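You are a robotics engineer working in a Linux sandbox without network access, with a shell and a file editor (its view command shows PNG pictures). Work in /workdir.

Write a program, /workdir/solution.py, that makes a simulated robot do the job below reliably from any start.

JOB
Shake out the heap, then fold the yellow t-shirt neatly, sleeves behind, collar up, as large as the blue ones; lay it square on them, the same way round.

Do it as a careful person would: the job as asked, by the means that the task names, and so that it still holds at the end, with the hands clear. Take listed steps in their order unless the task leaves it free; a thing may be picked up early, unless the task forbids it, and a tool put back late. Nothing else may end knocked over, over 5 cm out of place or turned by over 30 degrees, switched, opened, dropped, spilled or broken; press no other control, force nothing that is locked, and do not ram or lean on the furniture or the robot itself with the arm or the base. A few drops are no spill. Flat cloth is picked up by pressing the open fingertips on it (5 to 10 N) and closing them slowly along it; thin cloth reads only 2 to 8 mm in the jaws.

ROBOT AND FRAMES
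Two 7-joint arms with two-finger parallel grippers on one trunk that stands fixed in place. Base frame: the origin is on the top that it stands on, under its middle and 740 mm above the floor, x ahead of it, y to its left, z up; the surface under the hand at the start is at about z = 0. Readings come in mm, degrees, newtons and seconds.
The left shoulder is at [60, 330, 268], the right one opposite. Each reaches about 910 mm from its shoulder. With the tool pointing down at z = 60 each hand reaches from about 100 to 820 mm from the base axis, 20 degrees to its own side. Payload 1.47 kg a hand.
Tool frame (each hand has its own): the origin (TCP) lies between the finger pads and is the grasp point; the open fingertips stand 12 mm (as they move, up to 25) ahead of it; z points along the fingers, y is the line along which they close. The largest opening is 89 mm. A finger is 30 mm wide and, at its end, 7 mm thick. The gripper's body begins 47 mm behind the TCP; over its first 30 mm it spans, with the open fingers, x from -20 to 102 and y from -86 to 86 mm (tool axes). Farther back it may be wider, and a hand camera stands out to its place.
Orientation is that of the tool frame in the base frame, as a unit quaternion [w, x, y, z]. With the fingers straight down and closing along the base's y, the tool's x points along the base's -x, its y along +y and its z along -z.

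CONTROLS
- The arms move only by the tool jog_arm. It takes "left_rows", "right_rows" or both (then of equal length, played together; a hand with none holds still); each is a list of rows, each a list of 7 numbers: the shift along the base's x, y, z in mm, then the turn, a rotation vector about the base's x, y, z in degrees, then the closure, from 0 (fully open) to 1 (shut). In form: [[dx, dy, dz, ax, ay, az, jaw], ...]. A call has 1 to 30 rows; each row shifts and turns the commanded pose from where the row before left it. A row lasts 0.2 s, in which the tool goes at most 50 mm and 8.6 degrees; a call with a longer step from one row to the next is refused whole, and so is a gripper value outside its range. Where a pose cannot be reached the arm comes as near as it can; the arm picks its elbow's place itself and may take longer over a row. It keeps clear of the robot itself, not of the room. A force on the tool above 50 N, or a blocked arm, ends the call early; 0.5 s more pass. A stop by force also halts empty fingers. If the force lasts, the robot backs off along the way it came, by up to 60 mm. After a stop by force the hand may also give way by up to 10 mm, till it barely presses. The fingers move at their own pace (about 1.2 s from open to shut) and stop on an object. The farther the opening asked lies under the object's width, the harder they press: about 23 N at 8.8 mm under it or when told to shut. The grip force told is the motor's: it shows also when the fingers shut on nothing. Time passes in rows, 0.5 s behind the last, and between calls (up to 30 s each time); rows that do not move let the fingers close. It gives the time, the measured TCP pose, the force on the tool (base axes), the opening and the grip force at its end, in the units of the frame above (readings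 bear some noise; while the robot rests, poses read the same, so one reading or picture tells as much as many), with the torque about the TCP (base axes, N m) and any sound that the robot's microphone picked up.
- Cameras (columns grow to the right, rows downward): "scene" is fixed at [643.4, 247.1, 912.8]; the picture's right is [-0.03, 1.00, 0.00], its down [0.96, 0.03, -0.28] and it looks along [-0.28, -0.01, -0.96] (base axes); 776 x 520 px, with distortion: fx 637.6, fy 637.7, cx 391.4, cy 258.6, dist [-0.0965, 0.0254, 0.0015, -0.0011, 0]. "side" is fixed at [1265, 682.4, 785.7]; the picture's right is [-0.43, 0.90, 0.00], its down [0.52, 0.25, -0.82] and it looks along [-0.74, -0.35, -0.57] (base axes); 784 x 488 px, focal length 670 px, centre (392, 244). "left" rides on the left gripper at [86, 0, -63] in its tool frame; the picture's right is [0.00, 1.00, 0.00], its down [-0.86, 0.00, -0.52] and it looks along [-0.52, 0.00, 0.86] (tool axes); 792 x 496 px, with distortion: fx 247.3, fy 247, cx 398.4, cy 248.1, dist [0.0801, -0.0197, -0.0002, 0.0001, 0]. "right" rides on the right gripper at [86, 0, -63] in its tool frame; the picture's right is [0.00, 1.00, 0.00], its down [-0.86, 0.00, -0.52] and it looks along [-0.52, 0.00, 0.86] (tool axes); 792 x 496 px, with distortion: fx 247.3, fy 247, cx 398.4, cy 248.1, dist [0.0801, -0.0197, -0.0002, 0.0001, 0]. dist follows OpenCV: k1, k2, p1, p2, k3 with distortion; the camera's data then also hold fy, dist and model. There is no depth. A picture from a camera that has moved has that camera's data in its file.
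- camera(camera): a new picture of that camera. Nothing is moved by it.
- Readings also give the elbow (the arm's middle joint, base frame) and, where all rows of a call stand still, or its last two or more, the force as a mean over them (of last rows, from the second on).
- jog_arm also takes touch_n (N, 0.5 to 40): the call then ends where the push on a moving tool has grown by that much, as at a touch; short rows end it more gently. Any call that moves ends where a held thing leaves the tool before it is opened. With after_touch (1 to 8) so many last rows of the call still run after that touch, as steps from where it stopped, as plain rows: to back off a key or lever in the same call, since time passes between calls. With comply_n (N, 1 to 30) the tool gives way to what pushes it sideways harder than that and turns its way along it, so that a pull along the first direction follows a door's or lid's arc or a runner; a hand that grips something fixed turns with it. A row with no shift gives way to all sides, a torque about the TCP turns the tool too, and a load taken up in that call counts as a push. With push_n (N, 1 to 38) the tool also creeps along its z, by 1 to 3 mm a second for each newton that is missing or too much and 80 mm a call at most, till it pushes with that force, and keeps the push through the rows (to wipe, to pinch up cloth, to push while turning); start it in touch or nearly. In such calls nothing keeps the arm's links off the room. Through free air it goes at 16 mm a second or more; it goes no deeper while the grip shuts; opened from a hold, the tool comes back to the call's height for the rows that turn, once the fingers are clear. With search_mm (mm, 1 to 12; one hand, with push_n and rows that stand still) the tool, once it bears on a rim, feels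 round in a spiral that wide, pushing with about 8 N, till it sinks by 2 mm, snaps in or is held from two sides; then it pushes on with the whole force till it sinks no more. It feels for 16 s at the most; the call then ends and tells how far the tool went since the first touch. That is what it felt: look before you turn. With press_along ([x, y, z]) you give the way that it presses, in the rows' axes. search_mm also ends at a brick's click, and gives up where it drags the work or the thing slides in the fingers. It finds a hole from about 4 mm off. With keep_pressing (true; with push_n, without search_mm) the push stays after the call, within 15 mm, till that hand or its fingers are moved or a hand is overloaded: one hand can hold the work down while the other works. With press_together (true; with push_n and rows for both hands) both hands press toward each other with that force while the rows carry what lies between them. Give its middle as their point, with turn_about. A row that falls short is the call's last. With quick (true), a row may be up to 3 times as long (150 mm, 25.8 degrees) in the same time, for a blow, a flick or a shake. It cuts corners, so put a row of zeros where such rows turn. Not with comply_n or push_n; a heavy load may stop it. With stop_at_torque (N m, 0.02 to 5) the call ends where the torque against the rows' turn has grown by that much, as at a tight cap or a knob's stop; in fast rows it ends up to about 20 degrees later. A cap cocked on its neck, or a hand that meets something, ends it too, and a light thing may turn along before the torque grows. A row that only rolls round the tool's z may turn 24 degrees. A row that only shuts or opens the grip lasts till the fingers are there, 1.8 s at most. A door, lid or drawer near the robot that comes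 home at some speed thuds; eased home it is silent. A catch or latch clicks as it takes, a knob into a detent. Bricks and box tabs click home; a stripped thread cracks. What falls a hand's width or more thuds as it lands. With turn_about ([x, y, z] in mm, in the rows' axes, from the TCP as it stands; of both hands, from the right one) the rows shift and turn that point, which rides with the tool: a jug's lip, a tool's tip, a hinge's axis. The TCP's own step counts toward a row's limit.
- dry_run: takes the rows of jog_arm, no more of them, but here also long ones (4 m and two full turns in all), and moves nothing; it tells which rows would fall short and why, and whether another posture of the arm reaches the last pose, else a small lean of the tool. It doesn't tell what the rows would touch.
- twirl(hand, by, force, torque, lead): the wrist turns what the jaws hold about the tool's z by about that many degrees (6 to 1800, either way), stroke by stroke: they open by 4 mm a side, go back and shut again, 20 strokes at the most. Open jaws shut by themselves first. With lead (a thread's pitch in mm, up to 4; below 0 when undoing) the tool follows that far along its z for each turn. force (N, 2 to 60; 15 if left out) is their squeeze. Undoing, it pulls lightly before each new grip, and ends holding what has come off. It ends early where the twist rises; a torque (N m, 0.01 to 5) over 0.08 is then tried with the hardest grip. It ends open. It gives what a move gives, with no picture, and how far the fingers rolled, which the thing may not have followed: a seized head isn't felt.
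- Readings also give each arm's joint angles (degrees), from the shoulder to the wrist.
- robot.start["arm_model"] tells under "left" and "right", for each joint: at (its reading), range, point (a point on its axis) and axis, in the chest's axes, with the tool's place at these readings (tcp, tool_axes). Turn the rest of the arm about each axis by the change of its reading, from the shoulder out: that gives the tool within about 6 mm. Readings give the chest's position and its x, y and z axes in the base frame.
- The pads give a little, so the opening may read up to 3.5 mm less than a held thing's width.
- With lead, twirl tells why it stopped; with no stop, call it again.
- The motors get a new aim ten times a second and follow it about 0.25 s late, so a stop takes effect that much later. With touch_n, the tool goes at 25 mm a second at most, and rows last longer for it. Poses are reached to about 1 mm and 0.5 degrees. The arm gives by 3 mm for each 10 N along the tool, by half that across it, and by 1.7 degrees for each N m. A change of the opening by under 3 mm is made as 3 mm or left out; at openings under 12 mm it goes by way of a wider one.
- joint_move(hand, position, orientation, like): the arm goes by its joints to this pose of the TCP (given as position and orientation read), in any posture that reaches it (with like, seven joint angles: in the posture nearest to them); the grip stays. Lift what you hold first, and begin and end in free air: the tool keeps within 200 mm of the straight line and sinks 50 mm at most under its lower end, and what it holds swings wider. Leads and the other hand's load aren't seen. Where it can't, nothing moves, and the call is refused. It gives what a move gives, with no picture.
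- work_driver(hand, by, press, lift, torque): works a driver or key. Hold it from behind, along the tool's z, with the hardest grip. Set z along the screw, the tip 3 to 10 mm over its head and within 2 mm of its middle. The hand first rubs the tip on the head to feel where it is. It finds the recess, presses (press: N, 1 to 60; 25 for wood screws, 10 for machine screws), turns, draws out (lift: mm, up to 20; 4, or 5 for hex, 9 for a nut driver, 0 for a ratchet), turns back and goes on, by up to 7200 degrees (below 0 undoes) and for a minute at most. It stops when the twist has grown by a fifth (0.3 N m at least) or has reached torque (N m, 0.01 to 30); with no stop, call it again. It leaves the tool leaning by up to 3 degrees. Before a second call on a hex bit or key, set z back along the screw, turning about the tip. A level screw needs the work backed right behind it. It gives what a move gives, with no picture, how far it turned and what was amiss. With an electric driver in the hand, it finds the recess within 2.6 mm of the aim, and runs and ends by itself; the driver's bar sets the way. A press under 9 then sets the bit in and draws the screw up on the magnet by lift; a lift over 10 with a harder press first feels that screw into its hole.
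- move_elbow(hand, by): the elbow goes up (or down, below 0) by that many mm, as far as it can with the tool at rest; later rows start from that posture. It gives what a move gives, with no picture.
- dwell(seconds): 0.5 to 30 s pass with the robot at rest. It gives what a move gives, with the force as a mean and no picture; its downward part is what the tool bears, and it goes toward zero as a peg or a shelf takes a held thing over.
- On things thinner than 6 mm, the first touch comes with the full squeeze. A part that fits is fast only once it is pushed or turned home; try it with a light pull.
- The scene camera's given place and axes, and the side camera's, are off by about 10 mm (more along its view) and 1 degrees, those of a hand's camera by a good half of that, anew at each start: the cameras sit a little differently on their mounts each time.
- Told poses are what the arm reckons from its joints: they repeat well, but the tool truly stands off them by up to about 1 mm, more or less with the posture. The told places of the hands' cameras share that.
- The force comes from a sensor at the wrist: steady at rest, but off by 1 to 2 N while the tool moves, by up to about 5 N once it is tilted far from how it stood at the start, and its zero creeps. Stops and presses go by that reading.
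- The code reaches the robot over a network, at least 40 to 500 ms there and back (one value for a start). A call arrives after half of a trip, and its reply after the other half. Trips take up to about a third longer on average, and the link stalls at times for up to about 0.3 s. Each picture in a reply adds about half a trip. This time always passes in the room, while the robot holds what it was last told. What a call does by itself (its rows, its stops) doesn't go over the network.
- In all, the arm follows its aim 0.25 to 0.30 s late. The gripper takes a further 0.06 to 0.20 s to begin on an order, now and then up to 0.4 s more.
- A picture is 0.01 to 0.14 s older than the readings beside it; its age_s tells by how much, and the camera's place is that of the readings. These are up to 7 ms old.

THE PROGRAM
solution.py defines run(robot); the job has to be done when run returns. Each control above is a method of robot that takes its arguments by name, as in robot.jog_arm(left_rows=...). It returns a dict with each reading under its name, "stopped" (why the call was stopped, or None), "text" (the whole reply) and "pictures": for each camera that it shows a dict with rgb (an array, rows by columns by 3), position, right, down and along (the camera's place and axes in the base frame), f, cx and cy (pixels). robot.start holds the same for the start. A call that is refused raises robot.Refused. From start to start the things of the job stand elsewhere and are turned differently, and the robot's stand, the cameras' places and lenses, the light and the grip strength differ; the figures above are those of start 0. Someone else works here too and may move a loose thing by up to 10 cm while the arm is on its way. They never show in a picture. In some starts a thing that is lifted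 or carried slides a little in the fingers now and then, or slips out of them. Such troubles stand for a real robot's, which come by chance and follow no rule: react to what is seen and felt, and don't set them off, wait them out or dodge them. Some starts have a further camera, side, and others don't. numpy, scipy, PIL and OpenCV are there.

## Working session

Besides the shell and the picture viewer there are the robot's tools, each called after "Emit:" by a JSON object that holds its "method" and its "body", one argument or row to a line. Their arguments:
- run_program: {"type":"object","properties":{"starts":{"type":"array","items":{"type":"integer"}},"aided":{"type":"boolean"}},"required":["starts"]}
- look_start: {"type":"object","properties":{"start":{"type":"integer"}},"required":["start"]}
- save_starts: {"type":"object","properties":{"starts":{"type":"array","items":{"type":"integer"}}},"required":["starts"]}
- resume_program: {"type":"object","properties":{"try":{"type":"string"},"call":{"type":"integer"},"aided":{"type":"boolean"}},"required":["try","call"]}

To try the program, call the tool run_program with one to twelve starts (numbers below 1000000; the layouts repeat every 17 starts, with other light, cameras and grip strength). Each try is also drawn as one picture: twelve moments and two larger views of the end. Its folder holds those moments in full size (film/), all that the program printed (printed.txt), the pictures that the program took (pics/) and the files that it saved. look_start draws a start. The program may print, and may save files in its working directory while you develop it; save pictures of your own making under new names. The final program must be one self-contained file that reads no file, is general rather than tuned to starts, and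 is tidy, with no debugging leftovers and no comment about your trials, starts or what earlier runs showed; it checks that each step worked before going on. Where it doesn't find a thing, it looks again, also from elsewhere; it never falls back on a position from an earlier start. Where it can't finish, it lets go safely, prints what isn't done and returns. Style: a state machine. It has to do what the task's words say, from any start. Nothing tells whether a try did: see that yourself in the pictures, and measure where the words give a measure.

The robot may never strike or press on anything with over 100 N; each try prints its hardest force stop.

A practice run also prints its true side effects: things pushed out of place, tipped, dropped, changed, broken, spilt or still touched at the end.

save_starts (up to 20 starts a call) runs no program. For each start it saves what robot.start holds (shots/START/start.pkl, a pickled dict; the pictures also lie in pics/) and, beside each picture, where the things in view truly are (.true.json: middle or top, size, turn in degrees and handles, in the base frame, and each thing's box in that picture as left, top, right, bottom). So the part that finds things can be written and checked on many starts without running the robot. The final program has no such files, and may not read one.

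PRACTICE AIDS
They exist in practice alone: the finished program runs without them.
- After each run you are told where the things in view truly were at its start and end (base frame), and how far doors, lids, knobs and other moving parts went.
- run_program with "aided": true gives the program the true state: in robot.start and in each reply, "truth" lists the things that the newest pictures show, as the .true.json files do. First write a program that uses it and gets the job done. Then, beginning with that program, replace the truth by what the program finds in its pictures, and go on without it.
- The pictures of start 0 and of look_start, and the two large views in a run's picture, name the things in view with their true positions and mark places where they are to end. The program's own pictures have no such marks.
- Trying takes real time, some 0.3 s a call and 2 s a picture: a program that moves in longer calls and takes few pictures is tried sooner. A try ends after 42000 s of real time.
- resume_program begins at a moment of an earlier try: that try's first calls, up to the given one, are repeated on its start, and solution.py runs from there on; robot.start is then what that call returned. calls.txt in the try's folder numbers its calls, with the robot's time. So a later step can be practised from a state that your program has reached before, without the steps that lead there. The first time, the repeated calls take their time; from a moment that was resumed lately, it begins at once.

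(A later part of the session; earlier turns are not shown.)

View /tmp/m.jpg

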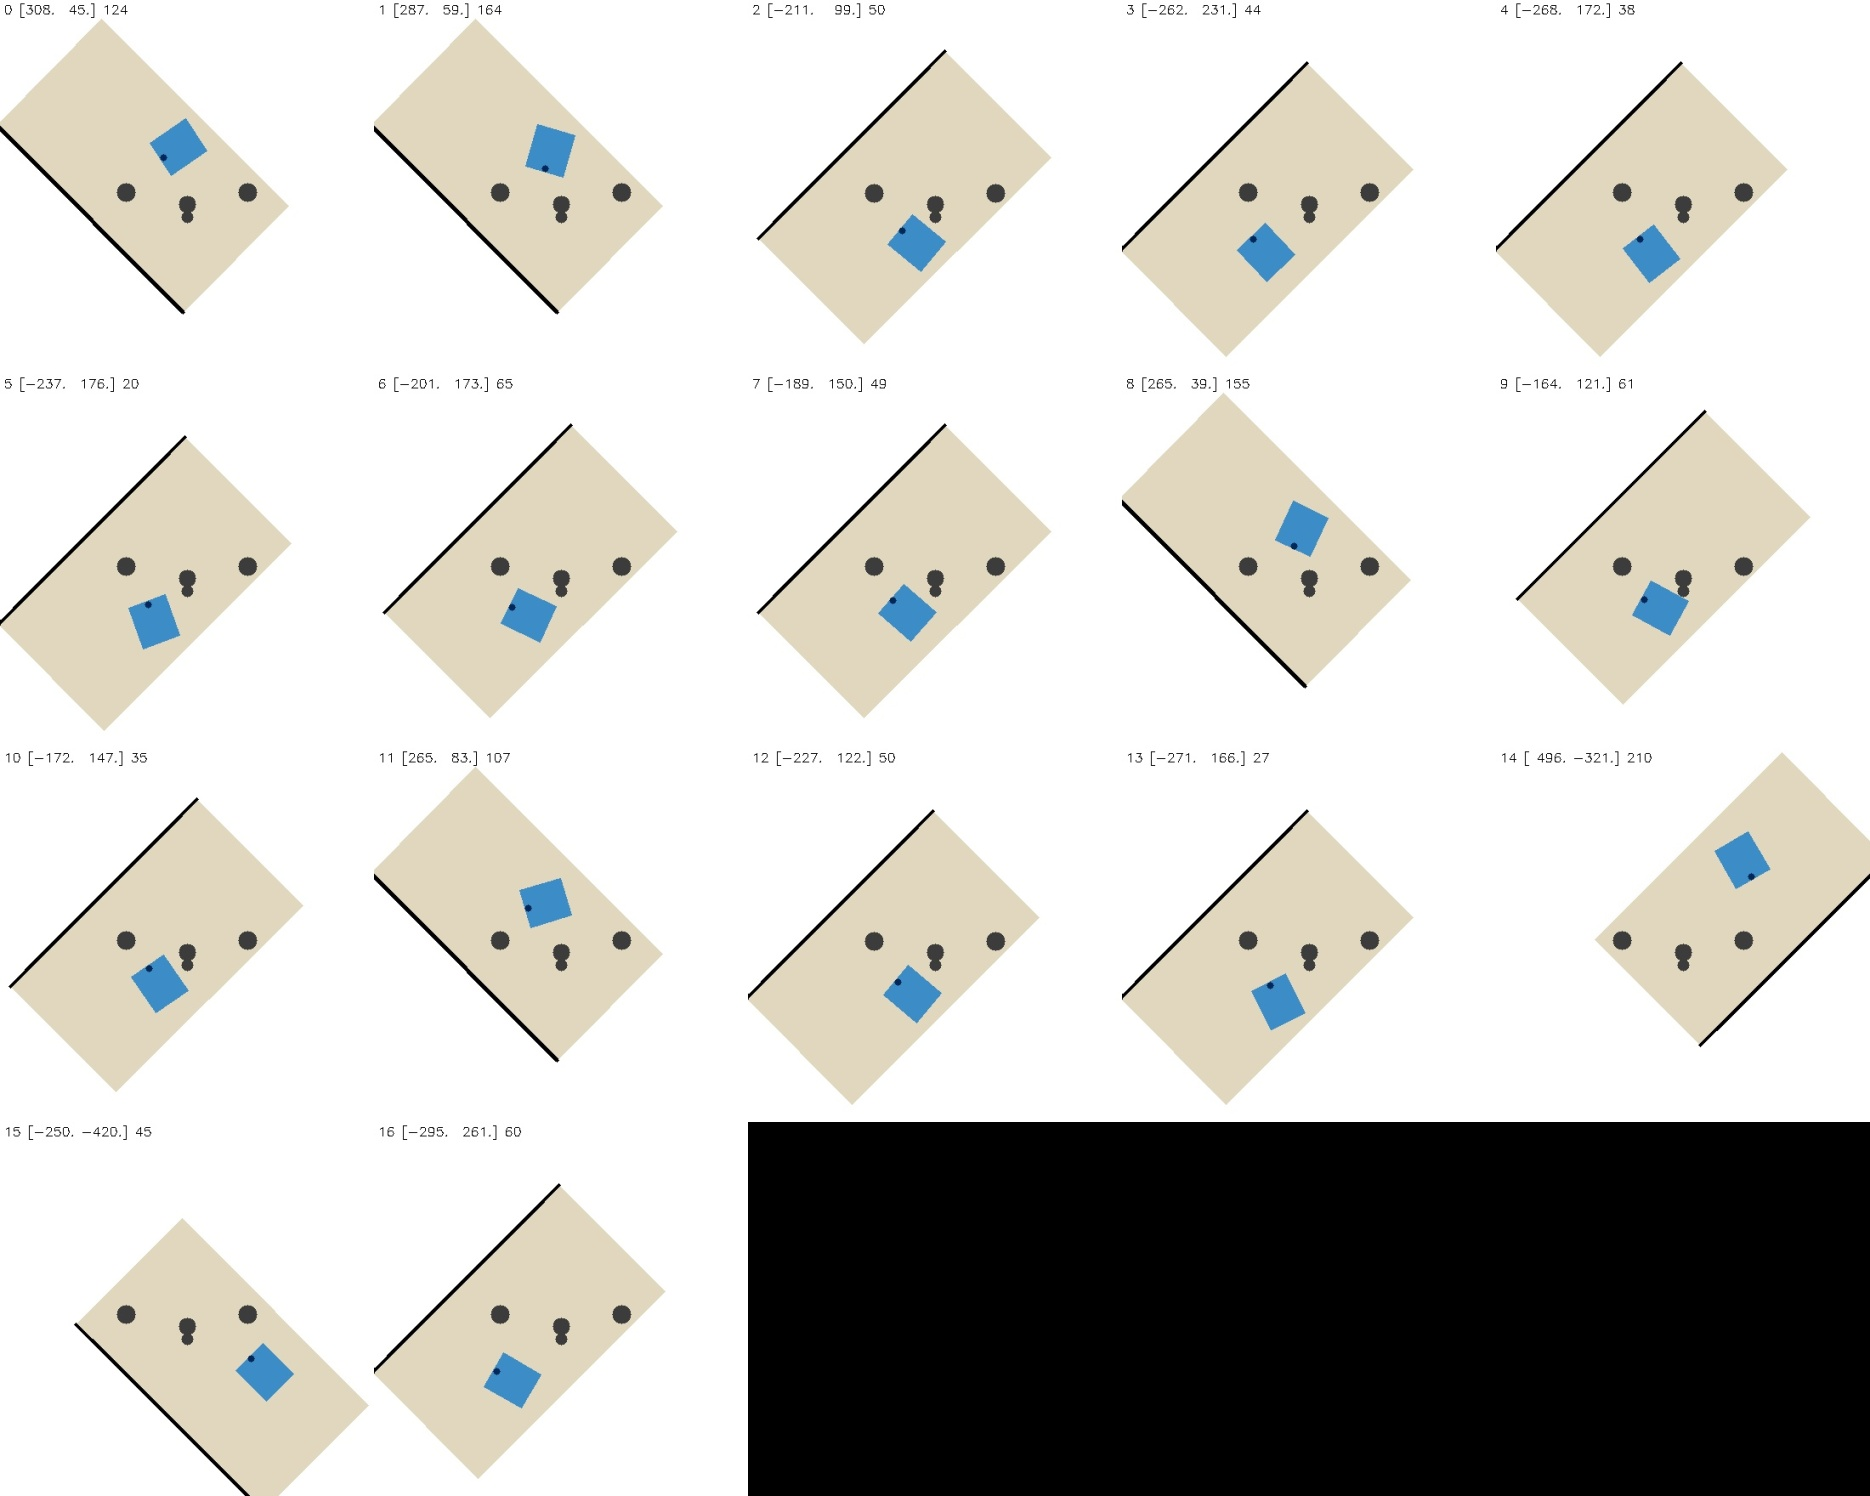

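```bash
cd /workdir; ls -la solution.py src/z_weights.py; ps aux | grep -c "[m]ock.py"; grep -n "" runs/019_start3/calls.txt | sed -n '225,300p' | awk '{printf "%s %s %s | ", $1,$2,$4}'; echo; awk '/folding the shirt in half/{p=1} p' runs/019_start3/printed.txt | cut -c1-175 | head -90
```

```text
-rw-r--r-- 1 agent agent 148376 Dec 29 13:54 solution.py
-rw-r--r-- 1 agent agent  18183 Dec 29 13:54 src/z_weights.py
0
225:225 454.8 joint_move | 226:226 454.9 camera | 227:227 455.1 camera | 228:228 455.3 camera | 229:229 458.1 joint_move | 230:230 460.5 joint_move | 231:231 462.2 joint_move | 232:232 462.3 camera | 233:233 462.9 camera | 234:234 464.7 jog_arm | 235:235 466.6 jog_arm | 236:236 466.8 camera | 237:237 469.5 jog_arm | 238:238 469.6 camera | 239:239 471.9 jog_arm | 240:240 474.5 joint_move | 241:241 476.2 joint_move | 242:242 477.7 joint_move | 243:243 477.8 camera | 244:244 478.0 camera | 245:245 478.2 camera | 246:246 481.5 joint_move | 247:247 483.5 joint_move | 248:248 486.2 joint_move | 249:249 486.4 camera | 250:250 486.7 camera | 251:251 488.5 jog_arm | 252:252 490.5 jog_arm | 253:253 490.6 camera | 254:254 495.1 jog_arm | 255:255 495.2 camera | 256:256 497.5 jog_arm | 257:257 500.7 joint_move | 258:258 503.1 joint_move | 259:259 504.6 joint_move | 260:260 505.9 joint_move | 261:261 507.5 joint_move | 262:262 511.5 joint_move | 263:263 513.9 joint_move | 264:264 514.0 camera | 265:265 514.2 camera | 266:266 514.4 camera | 267:267 518.1 joint_move | 268:268 519.9 joint_move | 269:269 521.8 joint_move | 270:270 523.1 joint_move | 271:271 524.5 joint_move | 272:272 525.7 joint_move | 273:273 529.8 joint_move | 274:274 529.9 camera | 275:275 530.1 camera | 276:276 530.3 camera | 277:277 539.9 joint_move | 278:278 541.8 joint_move | 279:279 544.3 joint_move |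 280:280 546.6 joint_move | 281:281 546.8 camera | 282:282 547.3 camera | 283:283 549.3 jog_arm | 284:284 551.3 jog_arm | 285:285 551.5 camera | 286:286 554.7 jog_arm | 287:287 554.9 camera | 288:288 561.4 jog_arm | 289:289 561.5 camera | 290:290 565.0 jog_arm | 291:291 570.9 joint_move | 292:292 573.3 joint_move | 293:293 577.0 joint_move | 294:294 577.1 camera | 295:295 577.3 camera | 296:296 577.5 camera | 297:297 591.3 joint_move | 298:298 592.3 joint_move | 299:299 592.4 camera | 300:300 592.6 camera | 
folding the shirt in half
  TAKE 10 keys strain 1.0 cost 7 l[142, -142, 7]>[513, 105, 30] lean 7 r[235, -270, 14]>[592, -18, 28] lean 30
246 joint_move left  | think 1.9 real 8/4555 t 481.5(+3.8)  l[186, 0, 144] w88.7 f0 r[263, -74, 385] w88.7 f1 dq 2
247 joint_move left  | think 0.0 real 4/4559 t 483.5(+2.0)  l[137, -138, 137] w88.7 f1 r[263, -74, 385] w88.7 f1 dq 5
248 joint_move right  | think 0.0 real 6/4564 t 486.2(+2.7)  l[137, -138, 137] w88.7 f0 r[251, -277, 139] w88.7 f1 dq 1
249 camera left  | think 0.0 real 2/4566 t 486.2(+0.0) 
  AIM left [-4.5 -3. ] 0s
250 camera right  | think 0.2 real 2/4568 t 486.2(+0.0) 
  AIM right [ 3. -3.] 0s
251 jog_arm 4  | think 0.2 real 8/4577 t 488.5(+2.3)  l[136, -143, 34] w37.6 f0 r[250, -275, 38] w37.6 f0
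252 jog_arm 4 push | think 0.0 real 36/4613 t 490.5(+2.0)  l[150, -145, 29] w3.2 f3 r[252, -261, 33] w3.6 f0
  PINCH l w3.2 z4 r w3.6 z12 0s
253 camera left  | think 0.0 real 5/4618 t 490.5(+0.0) 
254 jog_arm 19  | think 0.0 real 124/4741 t 495.1(+4.6)  l[496, 108, 51] w2.9 f1 r[603, -30, 50] w3.6 f1
255 camera side  | think 0.0 real 5/4746 t 495.1(+0.0) 
256 jog_arm 7  | think 0.0 real 35/4781 t 497.5(+2.4)  l[506, 125, 155] w88.7 f0 r[628, -32, 155] w88.3 f0
checking the folded shirt
257 joint_move left  | think 0.4 real 8/4789 t 500.7(+3.2)  l[413, 88, 198] w88.7 f0 r[628, -32, 154] w88.3 f0 dq 4
258 joint_move left  | think 0.0 real 5/4794 t 503.1(+2.4)  l[157, 222, 183] w88.7 f1 r[628, -31, 154] w88.3 f0 dq 2
259 joint_move left  | think 0.0 real 4/4798 t 504.6(+1.5)  l[-63, 158, 176] w88.7 f1 r[628, -32, 154] w88.3 f0 dq 0
260 joint_move left  | think 0.0 real 4/4802 t 505.9(+1.3)  l[-232, 134, 208] w88.7 f0 r[628, -32, 154] w88.3 f0 dq 3
261 joint_move left  | think 0.0 real 4/4806 t 507.5(+1.6)  l[-293, 136, 252] w88.7 f1 r[628, -32, 154] w88.3 f0 dq 3
262 joint_move right  | think 0.0 real 10/4815 t 511.5(+4.0)  l[-293, 136, 252] w88.7 f1 r[62, 117, 413] w88.3 f0 dq 0
263 joint_move right  | think 0.0 real 6/4821 t 513.9(+2.4)  l[-293, 136, 252] w88.7 f1 r[-93, 165, 256] w88.3 f0 dq 8
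264 camera left  | think 0.0 real 2/4823 t 513.9(+0.0) 
265 camera right  | think 0.0 real 2/4825 t 513.9(+0.0) 
266 camera scene  | think 0.0 real 2/4826 t 513.9(+0.0) 
267 joint_move right  | think 0.6 real 10/4837 t 518.1(+4.2)  l[-293, 136, 252] w88.7 f1 r[468, -22, 272] w88.3 f0 dq 6
268 joint_move left  | think 0.0 real 5/4842 t 519.9(+1.8)  l[-202, 13, 270] w88.7 f0 r[468, -22, 272] w88.3 f0 dq 1
269 joint_move left  | think 0.0 real 6/4848 t 521.8(+1.9)  l[-90, 236, 176] w88.7 f1 r[468, -22, 272] w88.3 f0 dq 1
270 joint_move left  | think 0.0 real 4/4852 t 523.1(+1.3)  l[-114, 142, 272] w88.7 f1 r[468, -22, 272] w88.3 f0 dq 1
271 joint_move left  | think 0.0 real 4/4856 t 524.5(+1.4)  l[31, 188, 136] w88.7 f1 r[468, -22, 272] w88.3 f0 dq 1
272 joint_move left  | think 0.0 real 3/4859 t 525.7(+1.2)  l[42, 175, 187] w88.7 f1 r[468, -22, 272] w88.3 f0 dq 2
273 joint_move left  | think 0.0 real 11/4870 t 529.8(+4.1)  l[350, -99, 223] w88.7 f0 r[468, -22, 272] w88.3 f0 dq 1
274 camera right  | think 0.0 real 2/4872 t 529.8(+0.0) 
275 camera left  | think 0.0 real 2/4873 t 529.8(+0.0) 
276 camera scene  | think 0.0 real 2/4875 t 529.8(+0.0) 
  PACKET at [668.4 405.6] turn -2.8 size [204.5 228.1] want [208.3 235.6] misfit 672 {'size': 0.4, 'sticking out': 0.38, 'corners': 0.26, 'collar': 0.34} own [485.   -2.1] 38.
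    TRUE {'centre': [479.0, -10.0, 15.0], 'size': None, 'yaw': None, 'top_z': 39.0, 'neck': [562.0, 54.0, 6.0], 'corners': [[640.0, -4.0, 7.0], [514.0, 152.0, 12.0], [334.0, -
bringing the folded shirt onto the pile
  TAKE 14 keys strain 1.5 cost 12 l[513, 133, 15]>[-211, 376, 38] lean 28 r[615, 0, 13]>[-119, 266, 40] lean 19
277 joint_move left  | think 8.6 real 25/4909 t 539.9(+10.1)  l[260, 68, 125] w88.7 f1 r[468, -22, 272] w88.3 f0 dq 2
278 joint_move left  | think 0.0 real 5/4914 t 541.8(+1.9)  l[341, 153, 192] w88.7 f0 r[468, -22, 272] w88.3 f0 dq 2
279 joint_move left  | think 0.0 real 7/4921 t 544.3(+2.5)  l[504, 137, 142] w88.7 f1 r[468, -22, 272] w88.3 f0 dq 3
280 joint_move right  | think 0.0 real 6/4927 t 546.6(+2.3)  l[504, 137, 142] w88.7 f1 r[618, -10, 143] w88.3 f0 dq 0
281 camera left  | think 0.1 real 2/4929 t 546.6(+0.0) 
  AIM left [4.5 0. ] 0s
282 camera right  | think 0.3 real 3/4932 t 546.6(+0.0) 
  AIM right [4.5 3. ] 0s
283 jog_arm 4  | think 0.3 real 21/4953 t 549.3(+2.7)  l[506, 138, 40] w41.6 f1 r[621, -6, 38] w42.4 f0
284 jog_arm 4 push | think 0.0 real 99/5053 t 551.3(+2.0)  l[503, 121, 36] w4.4 f3 r[605, -4, 33] w5.5 f6
  PINCH l w4.4 z14 r w5.5 z9 0s
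285 camera left  | think 0.0 real 10/5062 t 551.3(+0.0) 
286 jog_arm 9  | think 0.0 real 133/5195 t 554.7(+3.4)  l[344, 14, 302] w3.6 f0 r[457, -114, 293] w4.8 f1
287 camera side  | think 0.0 real 5/5200 t 554.7(+0.0) 
288 jog_arm 29  | think 0.0 real 220/5420 t 561.4(+6.7)  l[-220, 383, 66] w3.2 f14 r[-111, 262, 67] w4.0 f5
289 camera side  | think 0.0 real 8/5429 t 561.4(+0.0) 
290 jog_arm 7  | think 0.0 real 105/5534 t 565.0(+3.6)  l[-214, 403, 162] w88.7 f0 r[-89, 257, 164] w88.7 f1
checking the folded shirt
291 joint_move left  | think 0.1 real 13/5547 t 570.9(+5.9)  l[-247, 440, 166] w88.7 f1 r[-90, 257, 165] w88.7 f0 dq 5
292 joint_move left  | think 0.0 real 7/5554 t 573.3(+2.4)  l[-292, 137, 252] w88.7 f1 r[-90, 257, 165] w88.7 f1 dq 32
293 joint_move right  | think 0.0 real 10/5564 t 577.0(+3.7)  l[-292, 137, 252] w88.7 f1 r[-92, 165, 256] w88.7 f0 dq 10
294 camera left  | think 0.0 real 2/5566 t 577.0(+0.0) 
295 camera right  | think 0.0 real 2/5567 t 577.0(+0.0) 
296 camera scene  | think 0.0 real 2/5569 t 577.0(+0.0) 
  LENIENT the folded shirt is not neat: sticking out
  PACKET at [-11.1  34.8] turn -5.1 size [212.4 221.6] want [208.3 235.6] misfit 37 {'size': 0.74, 'sticking out': 1.63, 'corners': 0.39, 'collar': 0.67} own [-246.8  255.4] 3
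    TRUE {'centre': [-253.0, 248.0, 54.0], 'size': None, 'yaw': None, 'top_z': 78.0, 'neck': [-165.0, 311.0, 36.0], 'corners': [[-108.0, 235.0, 51.0], [-226.0, 390.0, 12.0], [
bringing the folded shirt onto the pile
  TAKE 12 keys strain 0.4 cost 3 l[-225, 375, 34]>[-254, 328, 64] lean 17 r[-114, 240, 39]>[-148, 221, 59] lean 6
  TROUBLE Trouble('there is no free way for the arms')
checking the folded shirt
297 joint_move left  | think 12.5 real 30/5611 t 591.3(+14.3)  l[-292, 136, 251] w88.7 f1 r[-92, 166, 256] w88.7 f0 dq 32
298 joint_move right  | think 0.0 real 3/5614 t 592.3(+1.0)  l[-292, 136, 251] w88.7 f1 r[-92, 166, 256] w88.7 f0 dq 10
299 camera left  | think 0.0 real 2/5615 t 592.3(+0.0) 
300 camera right  | think 0.0 real 2/5617 t 592.3(+0.0) 
301 camera scene  | think 0.0 real 2/5619 t 592.3(+0.0) 
  LENIENT the folded shirt is not neat: sticking out
  PACKET at [-11.6  35.6] turn -3.9 size [213.8 222.6] want [208.3 235.6] misfit 36 {'size': 0.69, 'sticking out': 1.54, 'corners': 0.45, 'collar': 0.62} own [-246.1  256.5] 3
    TRUE {'centre': [-253.0, 248.0, 54.0], 'size': None, 'yaw': None, 'top_z': 78.0, 'neck': [-165.0, 311.0, 36.0], 'corners': [[-108.0, 235.0, 51.0], [-226.0, 390.0, 12.0], [
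bringing the folded shirt onto the pile
  TAKE 6 keys strain 0.1 cost 0 l[-323, 194, 50]>[-326, 167, 58] lean 6
302 joint_move left  | think 0.8 real 8/5628 t 596.0(+3.7)  l[-326, 192, 180] w88.7 f0 r[-92, 166, 256] w88.7 f0 dq 18
  GO_ON key 0 strain 0.1 (planned 0.1) dq {'l': [-18, 0, 18, 0, 1, 0, -1]} {'l': [138, -2, 22, 126, 2, 64, -72]}
303 camera left  | think 0.0 real 2/5629 t 596.0(+0.0) 
  AIM left [-1.5 -1.5] 0s
304 jog_arm 5  | think 0.3 real 23/5653 t 598.1(+2.1)  l[-327, 192, 76] w38.0 f1 r[-92, 166, 256] w88.7 f0
305 jog_arm 4 push | think 0.0 real 76/5728 t 600.1(+2.0)  l[-315, 203, 71] w7.2 f7 r[-92, 165, 256] w88.7 f0
  PINCH l w7.2 z46 0s
306 camera left  | think 0.0 real 8/5736 t 600.1(+0.0) 
```

```bash
cd /workdir && export OPENBLAS_NUM_THREADS=1; cp -r src data/src_020pre; cat > /tmp/e1.py <<'E'
import sys; sys.path.insert(0,'/workdir/dev')
from ed import edit
edit('src/a_geom.py',("import itertools\n","import itertools\nimport re\n"))
edit('src/b_arm.py',
("""def sag(frame, opening):""",'''def winding(centres):
    """How far an arm with these spheres is wound round the pole."""
    x, y, z = np.moveaxis(centres, -1, 0)
    return np.unwrap(np.arctan2(y, x + 0.235 * np.maximum(z - 100, 0)))[..., -1]


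def sag(frame, opening):'''),
("""        gaps = planner.gaps(centres, planner.columns[other(hand)] if len(self.hands) == 1 else None)
""","""        miss[:, 1:] += 30 * (np.abs(np.diff(winding(centres))) > np.pi)
        gaps = planner.gaps(centres, planner.columns[other(hand)] if len(self.hands) == 1 else None)
"""),
("""    def go_on(self, key, postures):""",'''    def prove(self):
        """Tells whether the course also holds between its stages."""
        self.stages = np.interp(np.arange(2 * len(self.stages) - 1) / 2, np.arange(len(self.stages)), self.stages)
        planned, cost = self.strain, self.cost
        self.choose(self.settled[None])
        if self.strain > max(planned + 1.5, 5):
            self.polish(4)
        self.cost = cost + 2 * (self.strain - planned)
        return self.strain < 10

    def go_on(self, key, postures):'''))
edit('src/c_body.py',
('''    def play(self, **options):
        rows = {hand: np.array(rows) for hand, rows in self.rows.items()}
''','''    def shortfall(self):
        """By how many mm the robot foresees that the rows would fall short."""
        with contextlib.suppress(self.body.robot.Refused):
            reply = self.body.robot.dry_run(**{hand + "_rows": np.array(rows).tolist() for hand, rows in self.rows.items()})
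            return max(map(float, re.findall(r"short by ([\\d.]+) mm", reply["text"])), default=0)
        return 0

    def play(self, **options):
        rows = {hand: np.array(rows) for hand, rows in self.rows.items()}
        aims = {hand: np.array(self.body.now[hand + "_position"]) for hand in rows}
'''),
('''                return
        for hand, (place, _) in self.poses.items():
            if "push_n" not in options and norm(self.body.pose(hand)[0] - place) > 45:
                raise Trouble(f"the {hand} hand did not get where it was sent")''','''                return
            for hand in part:
                aims[hand] = aims[hand] + part[hand][:, :3].sum(0)
                if "push_n" not in options and norm(reply[hand + "_position"] - aims[hand]) > 45:
                    raise Trouble(f"the {hand} hand did not get where it was sent")'''))
s=open('/workdir/src/e_moves.py').read()
a=s.index('    def lookout('); b=s.index('    def view(self')
s=s[:a]+'''    def lookout(self, hand, points, weights, others, watcher=None, plumb=False):
        """A posture in which the hand's camera sees the most of the points, from as steeply above as can be.
        It is not to hide them from a watcher."""
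        arm, count = self.body.arms[hand], 260
        middle = np.average(points, 0, weights + 1e-6)
        size = np.clip(norm(points - middle).max(), 170, 330)
        aside = self.rng.normal(size=(count, 3)) * [130, 130, 0] + (arm.base - middle) * self.rng.uniform(0, 0.7, (count, 1)) ** 2
        eyes = middle + aside * self.rng.uniform(1 - plumb, 1, (count, 1)) ** 3
        eyes[:, 2] = size * self.rng.uniform(1.15, 1.9, count).clip(260 / size, 600 / size) + 60 * plumb
        level = tool_down(bearing(eyes - arm.base) + self.rng.uniform(-130, 130, count))
        aim = unit(middle + self.rng.normal(size=(count, 3)) * [40, 40, 0] - eyes)
        pivot = np.cross(level @ unit([-0.33, 0, 0.94]), aim)
        frames = spin(unit(pivot) * np.arcsin(norm(pivot))[:, None]) @ level
        places = eyes - frames @ CAMERA_PLACE
        q, miss = arm.postures(places, frames, self.rng.normal(0, 0.3, count))
        miss += 99 * ~arm.plain(q)
        if watcher:
            # The second arm may as well stay where it is, or step aside, if it cannot see more.
            q[:40], miss[:40] = self.resting(hand, 40)
            places[:40], frames[:40] = arm.pose(q[:40])
            eyes = places + frames @ CAMERA_PLACE
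        centres = arm.spheres(q)
        local = (points - eyes[:, None]) @ frames @ CAMERA_AXES.T
        seen = (np.abs(local[..., 0]) < 1.35 * local[..., 2]) & (np.abs(local[..., 1]) < 0.9 * local[..., 2])
        seen &= unhidden(eyes, points, own_blinds(centres, places, frames))
        seen &= unhidden(eyes, points, np.r_[POLE_SPHERES, with_radii(others, RADII + 12)])
        steep = np.abs(unit(eyes[:, None] - points)[..., 2])
        strain = self.planner.strain(hand, q, miss, others)
        cost = (strain + 100 * (strain > 5) + 0.5 * self.effort(self.body.posture(hand), q) + 30 * (places[:, 2] < 175)
                + 12 * (1 - seen * steep ** 1.5) @ weights + plumb * (norm((eyes - middle)[:, :2]) / 12 + 40 * (~seen).mean(1)))
        if watcher:
            cost += 40 * (~unhidden(np.tile(watcher.eye, (count, 1)), points, with_radii(centres, RADII + 20))).mean(1)
        best = cost.argmin()
        return Lookout(cost[best], hand, q[best], eyes[best], seen[best])

    def vantage(self, points, plumb=False):
        """The better lookout of the two hands."""
        weights = np.full(len(points), 1 / len(points))
        return min(self.lookout(hand, points, weights, self.planner.columns[other(hand)], plumb=plumb) for hand in HANDS)

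'''+s[b:]
a=s.index('    def survey('); b=s.index('    # ---- pinching and carrying')
s=s[:a]+'''    def survey(self, points, vantage=None):
        """Views of the points from both hands and from the scene camera, the best first.
        Where one hand's vantage is given, the other hand only keeps out of its way."""
        points = points[self.rng.permutation(len(points))[:90]]
        for _ in range(5):
            first = vantage or self.vantage(points)
            weights = np.zeros(len(points)) if vantage else (6 - 5 * first.seen) / (6 - 5 * first.seen).sum()
            others = self.body.arms[first.hand].spheres(first.posture[None])[0]
            second = self.lookout(other(first.hand), points, weights, others, first)
            if second.cost < 100:
                self.travel({second.hand: second.posture, first.hand: first.posture})
                return [self.view(camera) for camera in (first.hand, second.hand, "scene")]
        raise Trouble("the hands find no place to look from")

'''+s[b:]
open('/workdir/src/e_moves.py','w').write(s)
edit('src/e_moves.py',
("""        self.stance = None      # the postures of the last look
""",""),
('''class Handler:''','''Lookout = collections.namedtuple("Lookout", "cost hand posture eye seen")


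class Handler:'''),
('''        best = min(drafts, key=lambda course: course.cost + 1e6 * (course.strain > 10))
        if best.strain > 10:
            return None
        best.grips = grips
        self.planner.known[len(best.play)].append(best.settled)
        return best
''','''        for course in sorted(drafts, key=lambda course: course.cost):
            if course.strain < 10 and course.prove():
                course.grips = grips
                self.planner.known[len(course.play)].append(course.settled)
                return course
        return None
'''),
('''        self.travel(goals)
        self.check_course(course, 0)
''','''        self.travel(goals)
        self.check_course(course, 0)
        if Rows(self.body, course.hands).along(course, range(1, course.count), 1e5).shortfall() > 12:
            raise Trouble("the robot foresees that its arms would fall short")
'''),
('''        """Go through stages of the course. If the cloth slips from one hand, the other lays it down all the same:
        at the course's end or, if homeward, where it was taken."""''',
'''        """Go through stages of the course. If the cloth slips from one hand, the other lays it down all the same:
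        at the course's end or, if homeward, where it was taken. Arms that get stuck take it back too."""'''),
('''        except Slip:
            if self.holding():
                hand = course.hands[0]
                key = int(min(stages, key=lambda stage: norm(course.poses(stage)[hand][0] - self.body.pose(hand)[0])))
                rest = range(key, 1, -1) if homeward else range(key, course.count - 2)
''','''        except Trouble as trouble:
            if self.holding():
                homeward = homeward or not isinstance(trouble, Slip)
                now = min(np.arange(1, max(stages) + 0.1, 0.25), key=lambda stage: sum(
                    norm(place - self.body.pose(hand)[0]) for hand, (place, _) in course.poses(stage).items()))
                rest = [now, *(range(int(now), 1, -1) if homeward else range(int(now) + 1, course.count - 2))]
'''))
edit('src/g_eyes.py',
("ROUNDING = np.array([5.0, 11.0])","ROUNDING = np.array([10.0, 16.0])"),
("""        self.first_sight = None     # the pile and its outline as they were found, and the postures that they were seen from""",
"""        self.first_sight = None     # the pile and its outline as they were found, and the vantage that they were seen from"""),
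("""            views = self.handler.survey(ring(centre, 190))
            chart = self.pile_chart(views, centre)
""","""            vantage, views = self.overhead(centre)
            chart = self.pile_chart(views, centre)
"""),
("outline, self.handler.stance))","outline, vantage))"),
("norm(outline.centre - centre) / 150)","norm(outline.centre - centre) / 60)"),
('''    def pile_chart(self''','''    def overhead(self, centre, vantage=None):
        """A vantage as straight above a folded shirt as can be, unless one is given, and the views from there."""
        points = ring(centre, 175) + 30 * UP
        vantage = vantage or self.handler.vantage(points, plumb=True)
        return vantage, self.handler.survey(points, vantage)

    def pile_chart(self'''),
("""        (first, outline, stance), pile = self.first_sight, self.room.pile
        views = self.handler.views_from(stance)
""","""        (first, outline, vantage), pile = self.first_sight, self.room.pile
        views = self.overhead(pile.origin, vantage)[1]
"""))
s=open('/workdir/src/f_plans.py').read()
a=s.index('Move = collections'); b=s.index('# ---------------------------------------------------------------- planning where and how')
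s=s[:a]+'''def trailed(packet, held, target):
    """Where a folded shirt comes to lie that is drawn straight to a target by one point: it follows like a trailer."""
    lever, way = at_height(held - packet.origin, 0), at_height(target - held, 0)
    askew = np.radians(wrap(bearing(way) - bearing(lever)))
    turn = askew - 2 * np.arctan(np.tan(askew / 2) * np.exp(-norm(way) * norm(lever) / (GYRATION ** 2 + lever @ lever)))
    return Box(target - spin(turn * UP) @ lever, packet.angle + np.degrees(turn), packet.size)


Move = collections.namedtuple("Move", "course goal lifted")


class Carrier:
    """The hands draw the folded shirt onto the pile by an edge. Where they cannot, they lift it by its shoulders
    and lay it down, crease first, on the pile or short of it, from where it can be drawn on."""
    LANDINGS = ((0, 0), (40, 0), (80, 0), (80, -20), (80, 20), (120, 0), (120, -25), (120, 25), (-40, 0),
                (170, -15), (170, 15), (170, -40), (170, 40), (250, 0), (250, -45), (250, 45))    # how short, how much turned

    def __init__(self, handler, size):
        self.handler, self.room, self.size = handler, handler.room, size
        self.landings = list(self.LANDINGS)

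    def misfit(self, packet):
        """How far the worst edge of the folded shirt lies from the pile's."""
        corners = self.room.pile.local(packet.corners())
        return max(np.abs(corners.max(0) - self.size / 2).max(), np.abs(corners.min(0) + self.size / 2).max())

    def cost(self, packets):
        """Roughly how hard it is to lift folded shirts that lie so, with the hands the right way round for the pile."""
        pile, costs = self.room.pile, []
        for side in (1, -1):
            left, right = (packets.at([(out, 100), (out, -50), (out, -95)]) + np.outer([10, 190, 280], UP)
                           for out in (85 * side, -85 * side))
            crossed = np.maximum(abs(line_angle(side * pile.side, 0 * UP)) - 80, 0) / 15
            costs.append(self.handler.pair_cost(left, right) + crossed ** 2)
        return np.minimum(*costs) + norm(packets.origin - pile.origin) / 400

    def edge_grips(self, outline, packet):
        """Grips along the packet's upper edge, where the fingers stay off the flanks of the pile."""
        grips = []
        for out in np.linspace(-1, 1, 9) * (packet.size[0] / 2 - 32):
            edge = packet.at((out, outline.extent(packet.at((out, 0)), packet.up)))
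            outside = self.room.pile.outside(edge - np.outer([-10, 15, 38], packet.up))
            on_pile = outside[-1] < -10
            if on_pile or outside.min() > 25:
                grips.append(Grip(edge + (10 + on_pile * self.room.pile.height) * UP, packet.up, 14, 25))
        return grips

    def plan(self, outline, packet):
        """The next move toward the pile."""
        misfit, draw = self.misfit(packet), self.draw(outline, packet)
        if draw and self.misfit(draw.goal) < 0.3 * misfit + 12:
            return draw
        pile = self.room.pile
        for short, turn in self.landings:
            goal = Box(pile.origin + short * heading(pile.angle + turn / 2), pile.angle + turn, packet.size)
            if self.misfit(goal) > max(misfit - 20, 20) or self.handler.free(goal.corners(), 30, 500).min() < -10:
                continue
            course = self.lift(outline, packet, goal)
            if course and (not short or self.draw(drawn(goal.corners()), goal)):
                return Move(course, goal, True)
        if draw:
            return draw
        raise NoWay("the arms cannot bring the folded shirt to the pile from there")

    def lift(self, outline, packet, goal):
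        """The course, if there is one, that lifts the folded shirt to the goal."""
        handler, shoulders = self.handler, self.edge_grips(outline, packet)
        gate = gateway(handler.bases, packet.origin, goal.at((0, 60)))
        for _, grips in handler.hands_for(shoulders[::8]) if len(shoulders) == 9 else ():
            course = handler.plan(grips, *(functools.partial(self.lift_keys, grips, packet, goal, gate, lead)
                                           for lead in ((1, -1) if gate else (0,))))
            if course:
                return course
        return None

    def lift_keys(self, grips, packet, goal, gate, lead, hand, yaw):
        """Lift till the shirt hangs, set its crease down just beyond the goal's far edge and draw it down into place.
        It passes a gate edge on, with the left hand (1) or the right one (-1) in the lead."""
        grip, base, ground = grips[hand], self.handler.bases[hand], self.room.ground
        local, line = packet.local(grip.held), line_angle(grips["left"].held, grips["right"].held)
        hang, turn = packet.size[1] / 2 + local[1], wrap(line + goal.angle - packet.angle) - line
        low, far, near = ground(packet.origin), ground(goal.at((0, -80))), ground(goal.at(local))
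        top = hang + max(low, far) + 25

        def key(frame, turned, back, z, roam=(0, 0, 0, 0)):
            place = frame.at(local + [SPREAD * np.sign(local[0]), -back]) + z * UP
            return leaning_key(place, yaw + turned, 0 * UP, base, (15 + 0.2 * z, 28 + 0.14 * z, 25 + 0.1 * z), roam)

        keys = [key(packet, 0, 0.2 * hang, 0.35 * hang + low), key(packet, 0, 0.7 * hang, 0.9 * hang + low, (20, 20, 0, 6)),
                key(packet, 0, 0.9 * hang, top, (50, 50, 0, 15))]
        for step in (-130, 0) if gate else ():
            turned = line_angle(lead * gate[1], 0 * UP) - line
            keys.append(key(Frame(gate[0] + step * gate[1], packet.angle + turned), turned, local[1], top + 30, (90, 90, 40, 35)))
        keys += [key(goal, turn, hang + 20, top, (20, 20, 8, 6)), key(goal, turn, hang + 15, 0.92 * hang + far),
                 key(goal, turn, 0.55 * hang, 0.55 * hang + max(far, near)), key(goal, turn, 0.15 * hang, 0.18 * hang + near + 12)]
        return keys + closing_keys(key(goal, turn, -4, near + 18).position, yaw + turn, goal.up, base, 35)

    def draw(self, outline, packet):
        """The move that best draws the shirt toward the pile, by two points of an edge or else by one; or None."""
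        pile, options = self.room.pile, []
        for quarter in (0, 90, 180, 270):
            start, goal = (box.facing(box.angle + quarter) for box in (packet, Box(pile.origin, pile.angle, self.size)))
            grips = self.edge_grips(outline, start)
            goal = Box(goal.at((0, np.clip((goal.size - start.size)[1] / 2, 0, 10))), goal.angle, start.size)
            if len(grips) > 1 and self.can_steer(start, goal, grips[0], grips[-1]):
                options.append((0, [grips[0], grips[-1]], start, goal, goal))
            for grip in grips:
                target = goal.at(start.local(grip.held))
                for _ in range(3):
                    target = target + 0.8 * (goal.origin - trailed(start, grip.held, target).origin)
                way, end = at_height(target - grip.held, 0), trailed(start, grip.held, target)
                if min(unit(way) @ start.up, unit(way) @ unit(grip.held - start.origin)) > 0.6:
                    cost = 3 + norm(way) / 20 + (start.local(grip.held)[0] / 40) ** 2 + 3 * (quarter == 0)
                    options.append((cost, [grip], start, end, end))
        return self.best_draw(packet, options)

    @staticmethod
    def can_steer(start, goal, first, second):
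        """Whether both grips pull, and neither would have to push, on the arc from start to goal."""
        stage = start.toward(goal, np.float64(0.01))
        (aside, ahead), ends = start.local(stage.origin), start.local(np.array([first.held, second.held]))
        moment = GYRATION ** 2 * np.radians(stage.angle - start.angle) + ends[0, 1] * aside
        return np.ptp(ends[:, 0]) > 105 and ends[0, 0] * ahead < moment < ends[1, 0] * ahead and abs(aside) < 0.7 * ahead

    def best_draw(self, packet, options):
        handler, rated = self.handler, []
        for cost, grips, start, goal, _ in options:
            end = goal.facing(goal.angle + packet.angle - start.angle)
            swept = start.toward(goal, np.linspace(0.1, 1, 10)).corners()
            if self.misfit(end) < self.misfit(packet) - 5 and handler.free(swept, 30, 500).min() > -12:
                rated.append((cost + (self.misfit(end) / 8) ** 2, grips, start, goal, end))
        for _, grips, start, goal, end in sorted(rated, key=lambda option: option[0])[:6]:
            for _, taken in handler.hands_for(grips):
                course = handler.plan(taken, functools.partial(self.draw_keys, taken, start, goal))
                if course and course.strain < 6:
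                    return Move(course, end, False)
        return None

    def draw_keys(self, grips, start, goal, hand, yaw):
        """Raise the edge to just over the pile and draw it along: by two hands on an arc, by one straight."""
        grip, base = grips[hand], self.handler.bases[hand]
        local, shares = start.local(grip.held), np.linspace(0, 1, 3 + int(norm(goal.origin - start.origin) / 80))
        stages = start.toward(goal, shares)
        places = (stages.at([local + [SPREAD * np.sign(local[0]), 0]])[:, 0] if len(grips) == 2
                  else start.at(local) + np.outer(shares, goal.at(local) - start.at(local))) + (self.room.pile.height + 18) * UP
        keys = [leaning_key(place, yaw + angle - start.angle, -20 * heading(angle), base, (25, 28, 25))
                for place, angle in zip(places[:-1], stages.angle)]
        return keys + closing_keys(places[-1], yaw + stages.angle[-1] - start.angle, goal.up, base, 25)


'''+s[b:]
open('/workdir/src/f_plans.py','w').write(s)
edit('src/f_plans.py',("PACKET_HEIGHT = 20.0\n","""PACKET_HEIGHT = 20.0
GYRATION = 86.0         # how far from its middle the friction under the folded shirt acts
SPREAD = 4.0            # each of two hands pulls this far outward to keep the edge between them taut
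"""))
E
python /tmp/e1.py; cat > dev/land.py <<'E'
"""which landings can be lifted to and drawn on from"""
import sys; sys.path.insert(0,'/workdir/dev')
from spots import *
PACK={2:(516,-66,41),3:(485,-2,39),5:(501,-12,34),9:(529,-104,21),0:(343,403,159),1:(361,368,165),8:(343,403,159),11:(343,403,159)}
for i in(6,7,10): PACK[i]=PACK[2]
for i in(4,12,13,16): PACK[i]=PACK[3]
if __name__=='__main__':
  for i in map(int,sys.argv[1:]):
    h=handler(i); c=Carrier(h,SIZE); pile=h.room.pile; x,y,a=PACK[i]; p=Box([x,y,0],a,(208,230)); o=drawn(p.corners()); t=time.time()
    d=c.draw(o,p); out=[f'{i}: direct {d and (len(d.course.hands),round(d.course.strain,1),round(c.misfit(d.goal)))}']; n=0
    for short,turn in c.LANDINGS:
        g=Box(pile.origin+short*heading(pile.angle+turn/2),pile.angle+turn,p.size)
        if h.free(g.corners(),30,500).min()<-10: out.append(f'({short},{turn}) blocked'); continue
        l=c.lift(o,p,g); d=l and short and c.draw(drawn(g.corners()),g)
        out.append(f'({short},{turn}) '+('-' if not l else 'L%.1f'%l.strain+(' D%d %.1f m%d'%(len(d.course.hands),d.course.strain,c.misfit(d.goal)) if d else ' nodraw'*bool(short))))
        n+=bool(l)
        if n>=4: break
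    print(' | '.join(out),'%.0fs'%(time.time()-t),flush=True)
E
(python dev/land.py 3 9 6 10 13 4 8 0 > /tmp/l1.txt 2>&1 &) ; timeout 570 python dev/land.py 2 5 7 12 16 1 11 > /tmp/l2.txt 2>&1; sleep 20; cat /tmp/l1.txt /tmp/l2.txt
```

```text
3: direct None | (0,0) - | (40,0) - | (80,0) L4.7 D2 0.6 m13 | (80,-20) L3.6 D2 0.3 m13 | (80,20) L6.3 D2 0.8 m13 | (120,0) - | (120,-25) - | (120,25) L3.7 D2 5.3 m13 107s
9: direct (1, np.float64(6.0), 41) | (0,0) - | (40,0) - | (80,0) L8.9 D1 0.5 m12 | (80,-20) L0.5 D1 0.5 m8 | (80,20) - | (120,0) - | (120,-25) L4.3 D1 0.4 m8 | (120,25) - | (-40,0) L3.2 D2 0.9 m14 88s
6: direct (1, np.float64(1.2), 36) | (0,0) - | (40,0) L0.5 D2 3.0 m14 | (80,0) - | (80,-20) - | (80,20) L2.6 D2 0.9 m14 | (120,0) - | (120,-25) - | (120,25) L1.5 D2 0.8 m14 | (-40,0) L0.6 D2 0.2 m14 96s
10: direct (1, np.float64(5.6), 16) | (0,0) L1.0 | (40,0) L1.5 D1 0.5 m8 | (80,0) L1.0 D1 0.4 m12 | (80,-20) - | (80,20) L5.1 D1 0.5 m8 34s
13: direct (1, np.float64(5.5), 5) | (0,0) - | (40,0) - | (80,0) L8.8 D2 0.1 m13 | (80,-20) - | (80,20) L5.5 D2 1.8 m13 | (120,0) L6.5 D2 0.2 m13 | (120,-25) - | (120,25) L8.1 D1 0.4 m8 95s
2: direct None | (0,0) - | (40,0) - | (80,0) L1.2 D1 0.4 m12 | (80,-20) L1.3 D1 0.4 m8 | (80,20) L5.2 D1 0.1 m8 | (120,0) L2.4 D1 0.4 m13 51s
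5: direct (1, np.float64(6.0), 7) | (0,0) - | (40,0) - | (80,0) - | (80,-20) - | (80,20) - | (120,0) - | (120,-25) - | (120,25) - | (-40,0) - | (170,-15) blocked | (170,15) - | (170,-40) blocked | (170,40) blocked | (250,0) - | (250,-45) - | (250,45) - 142s
7: direct None | (0,0) - | (40,0) L0.7 D1 0.4 m8 | (80,0) L4.8 D1 0.4 m12 | (80,-20) L0.5 D2 4.3 m13 | (80,20) - | (120,0) - | (120,-25) L6.6 D1 0.4 m8 72s
12: direct (1, np.float64(4.6), 5) | (0,0) - | (40,0) - | (80,0) L3.8 D1 0.4 m12 | (80,-20) L6.2 D2 5.6 m13 | (80,20) L4.3 D2 3.6 m13 | (120,0) - | (120,-25) L5.5 D1 0.4 m8 75s
16: direct (1, np.float64(5.0), 49) | (0,0) - | (40,0) - | (80,0) L6.4 D2 0.2 m13 | (80,-20) L6.4 D2 0.2 m13 | (80,20) L6.4 D2 0.6 m13 | (120,0) L6.4 D1 0.6 m13 70s
1: direct (2, np.float64(0.4), 7) | (0,0) L3.4 | (40,0) L1.9 D2 0.4 m13 | (80,0) - | (80,-20) L0.6 D2 0.3 m13 | (80,20) L4.5 D2 0.4 m13 16s
11: direct (2, np.float64(0.3), 7) | (0,0) L0.4 | (40,0) L0.4 D2 0.4 m13 | (80,0) L1.8 D2 0.1 m13 | (80,-20) L0.2 D2 0.4 m13 13s
```

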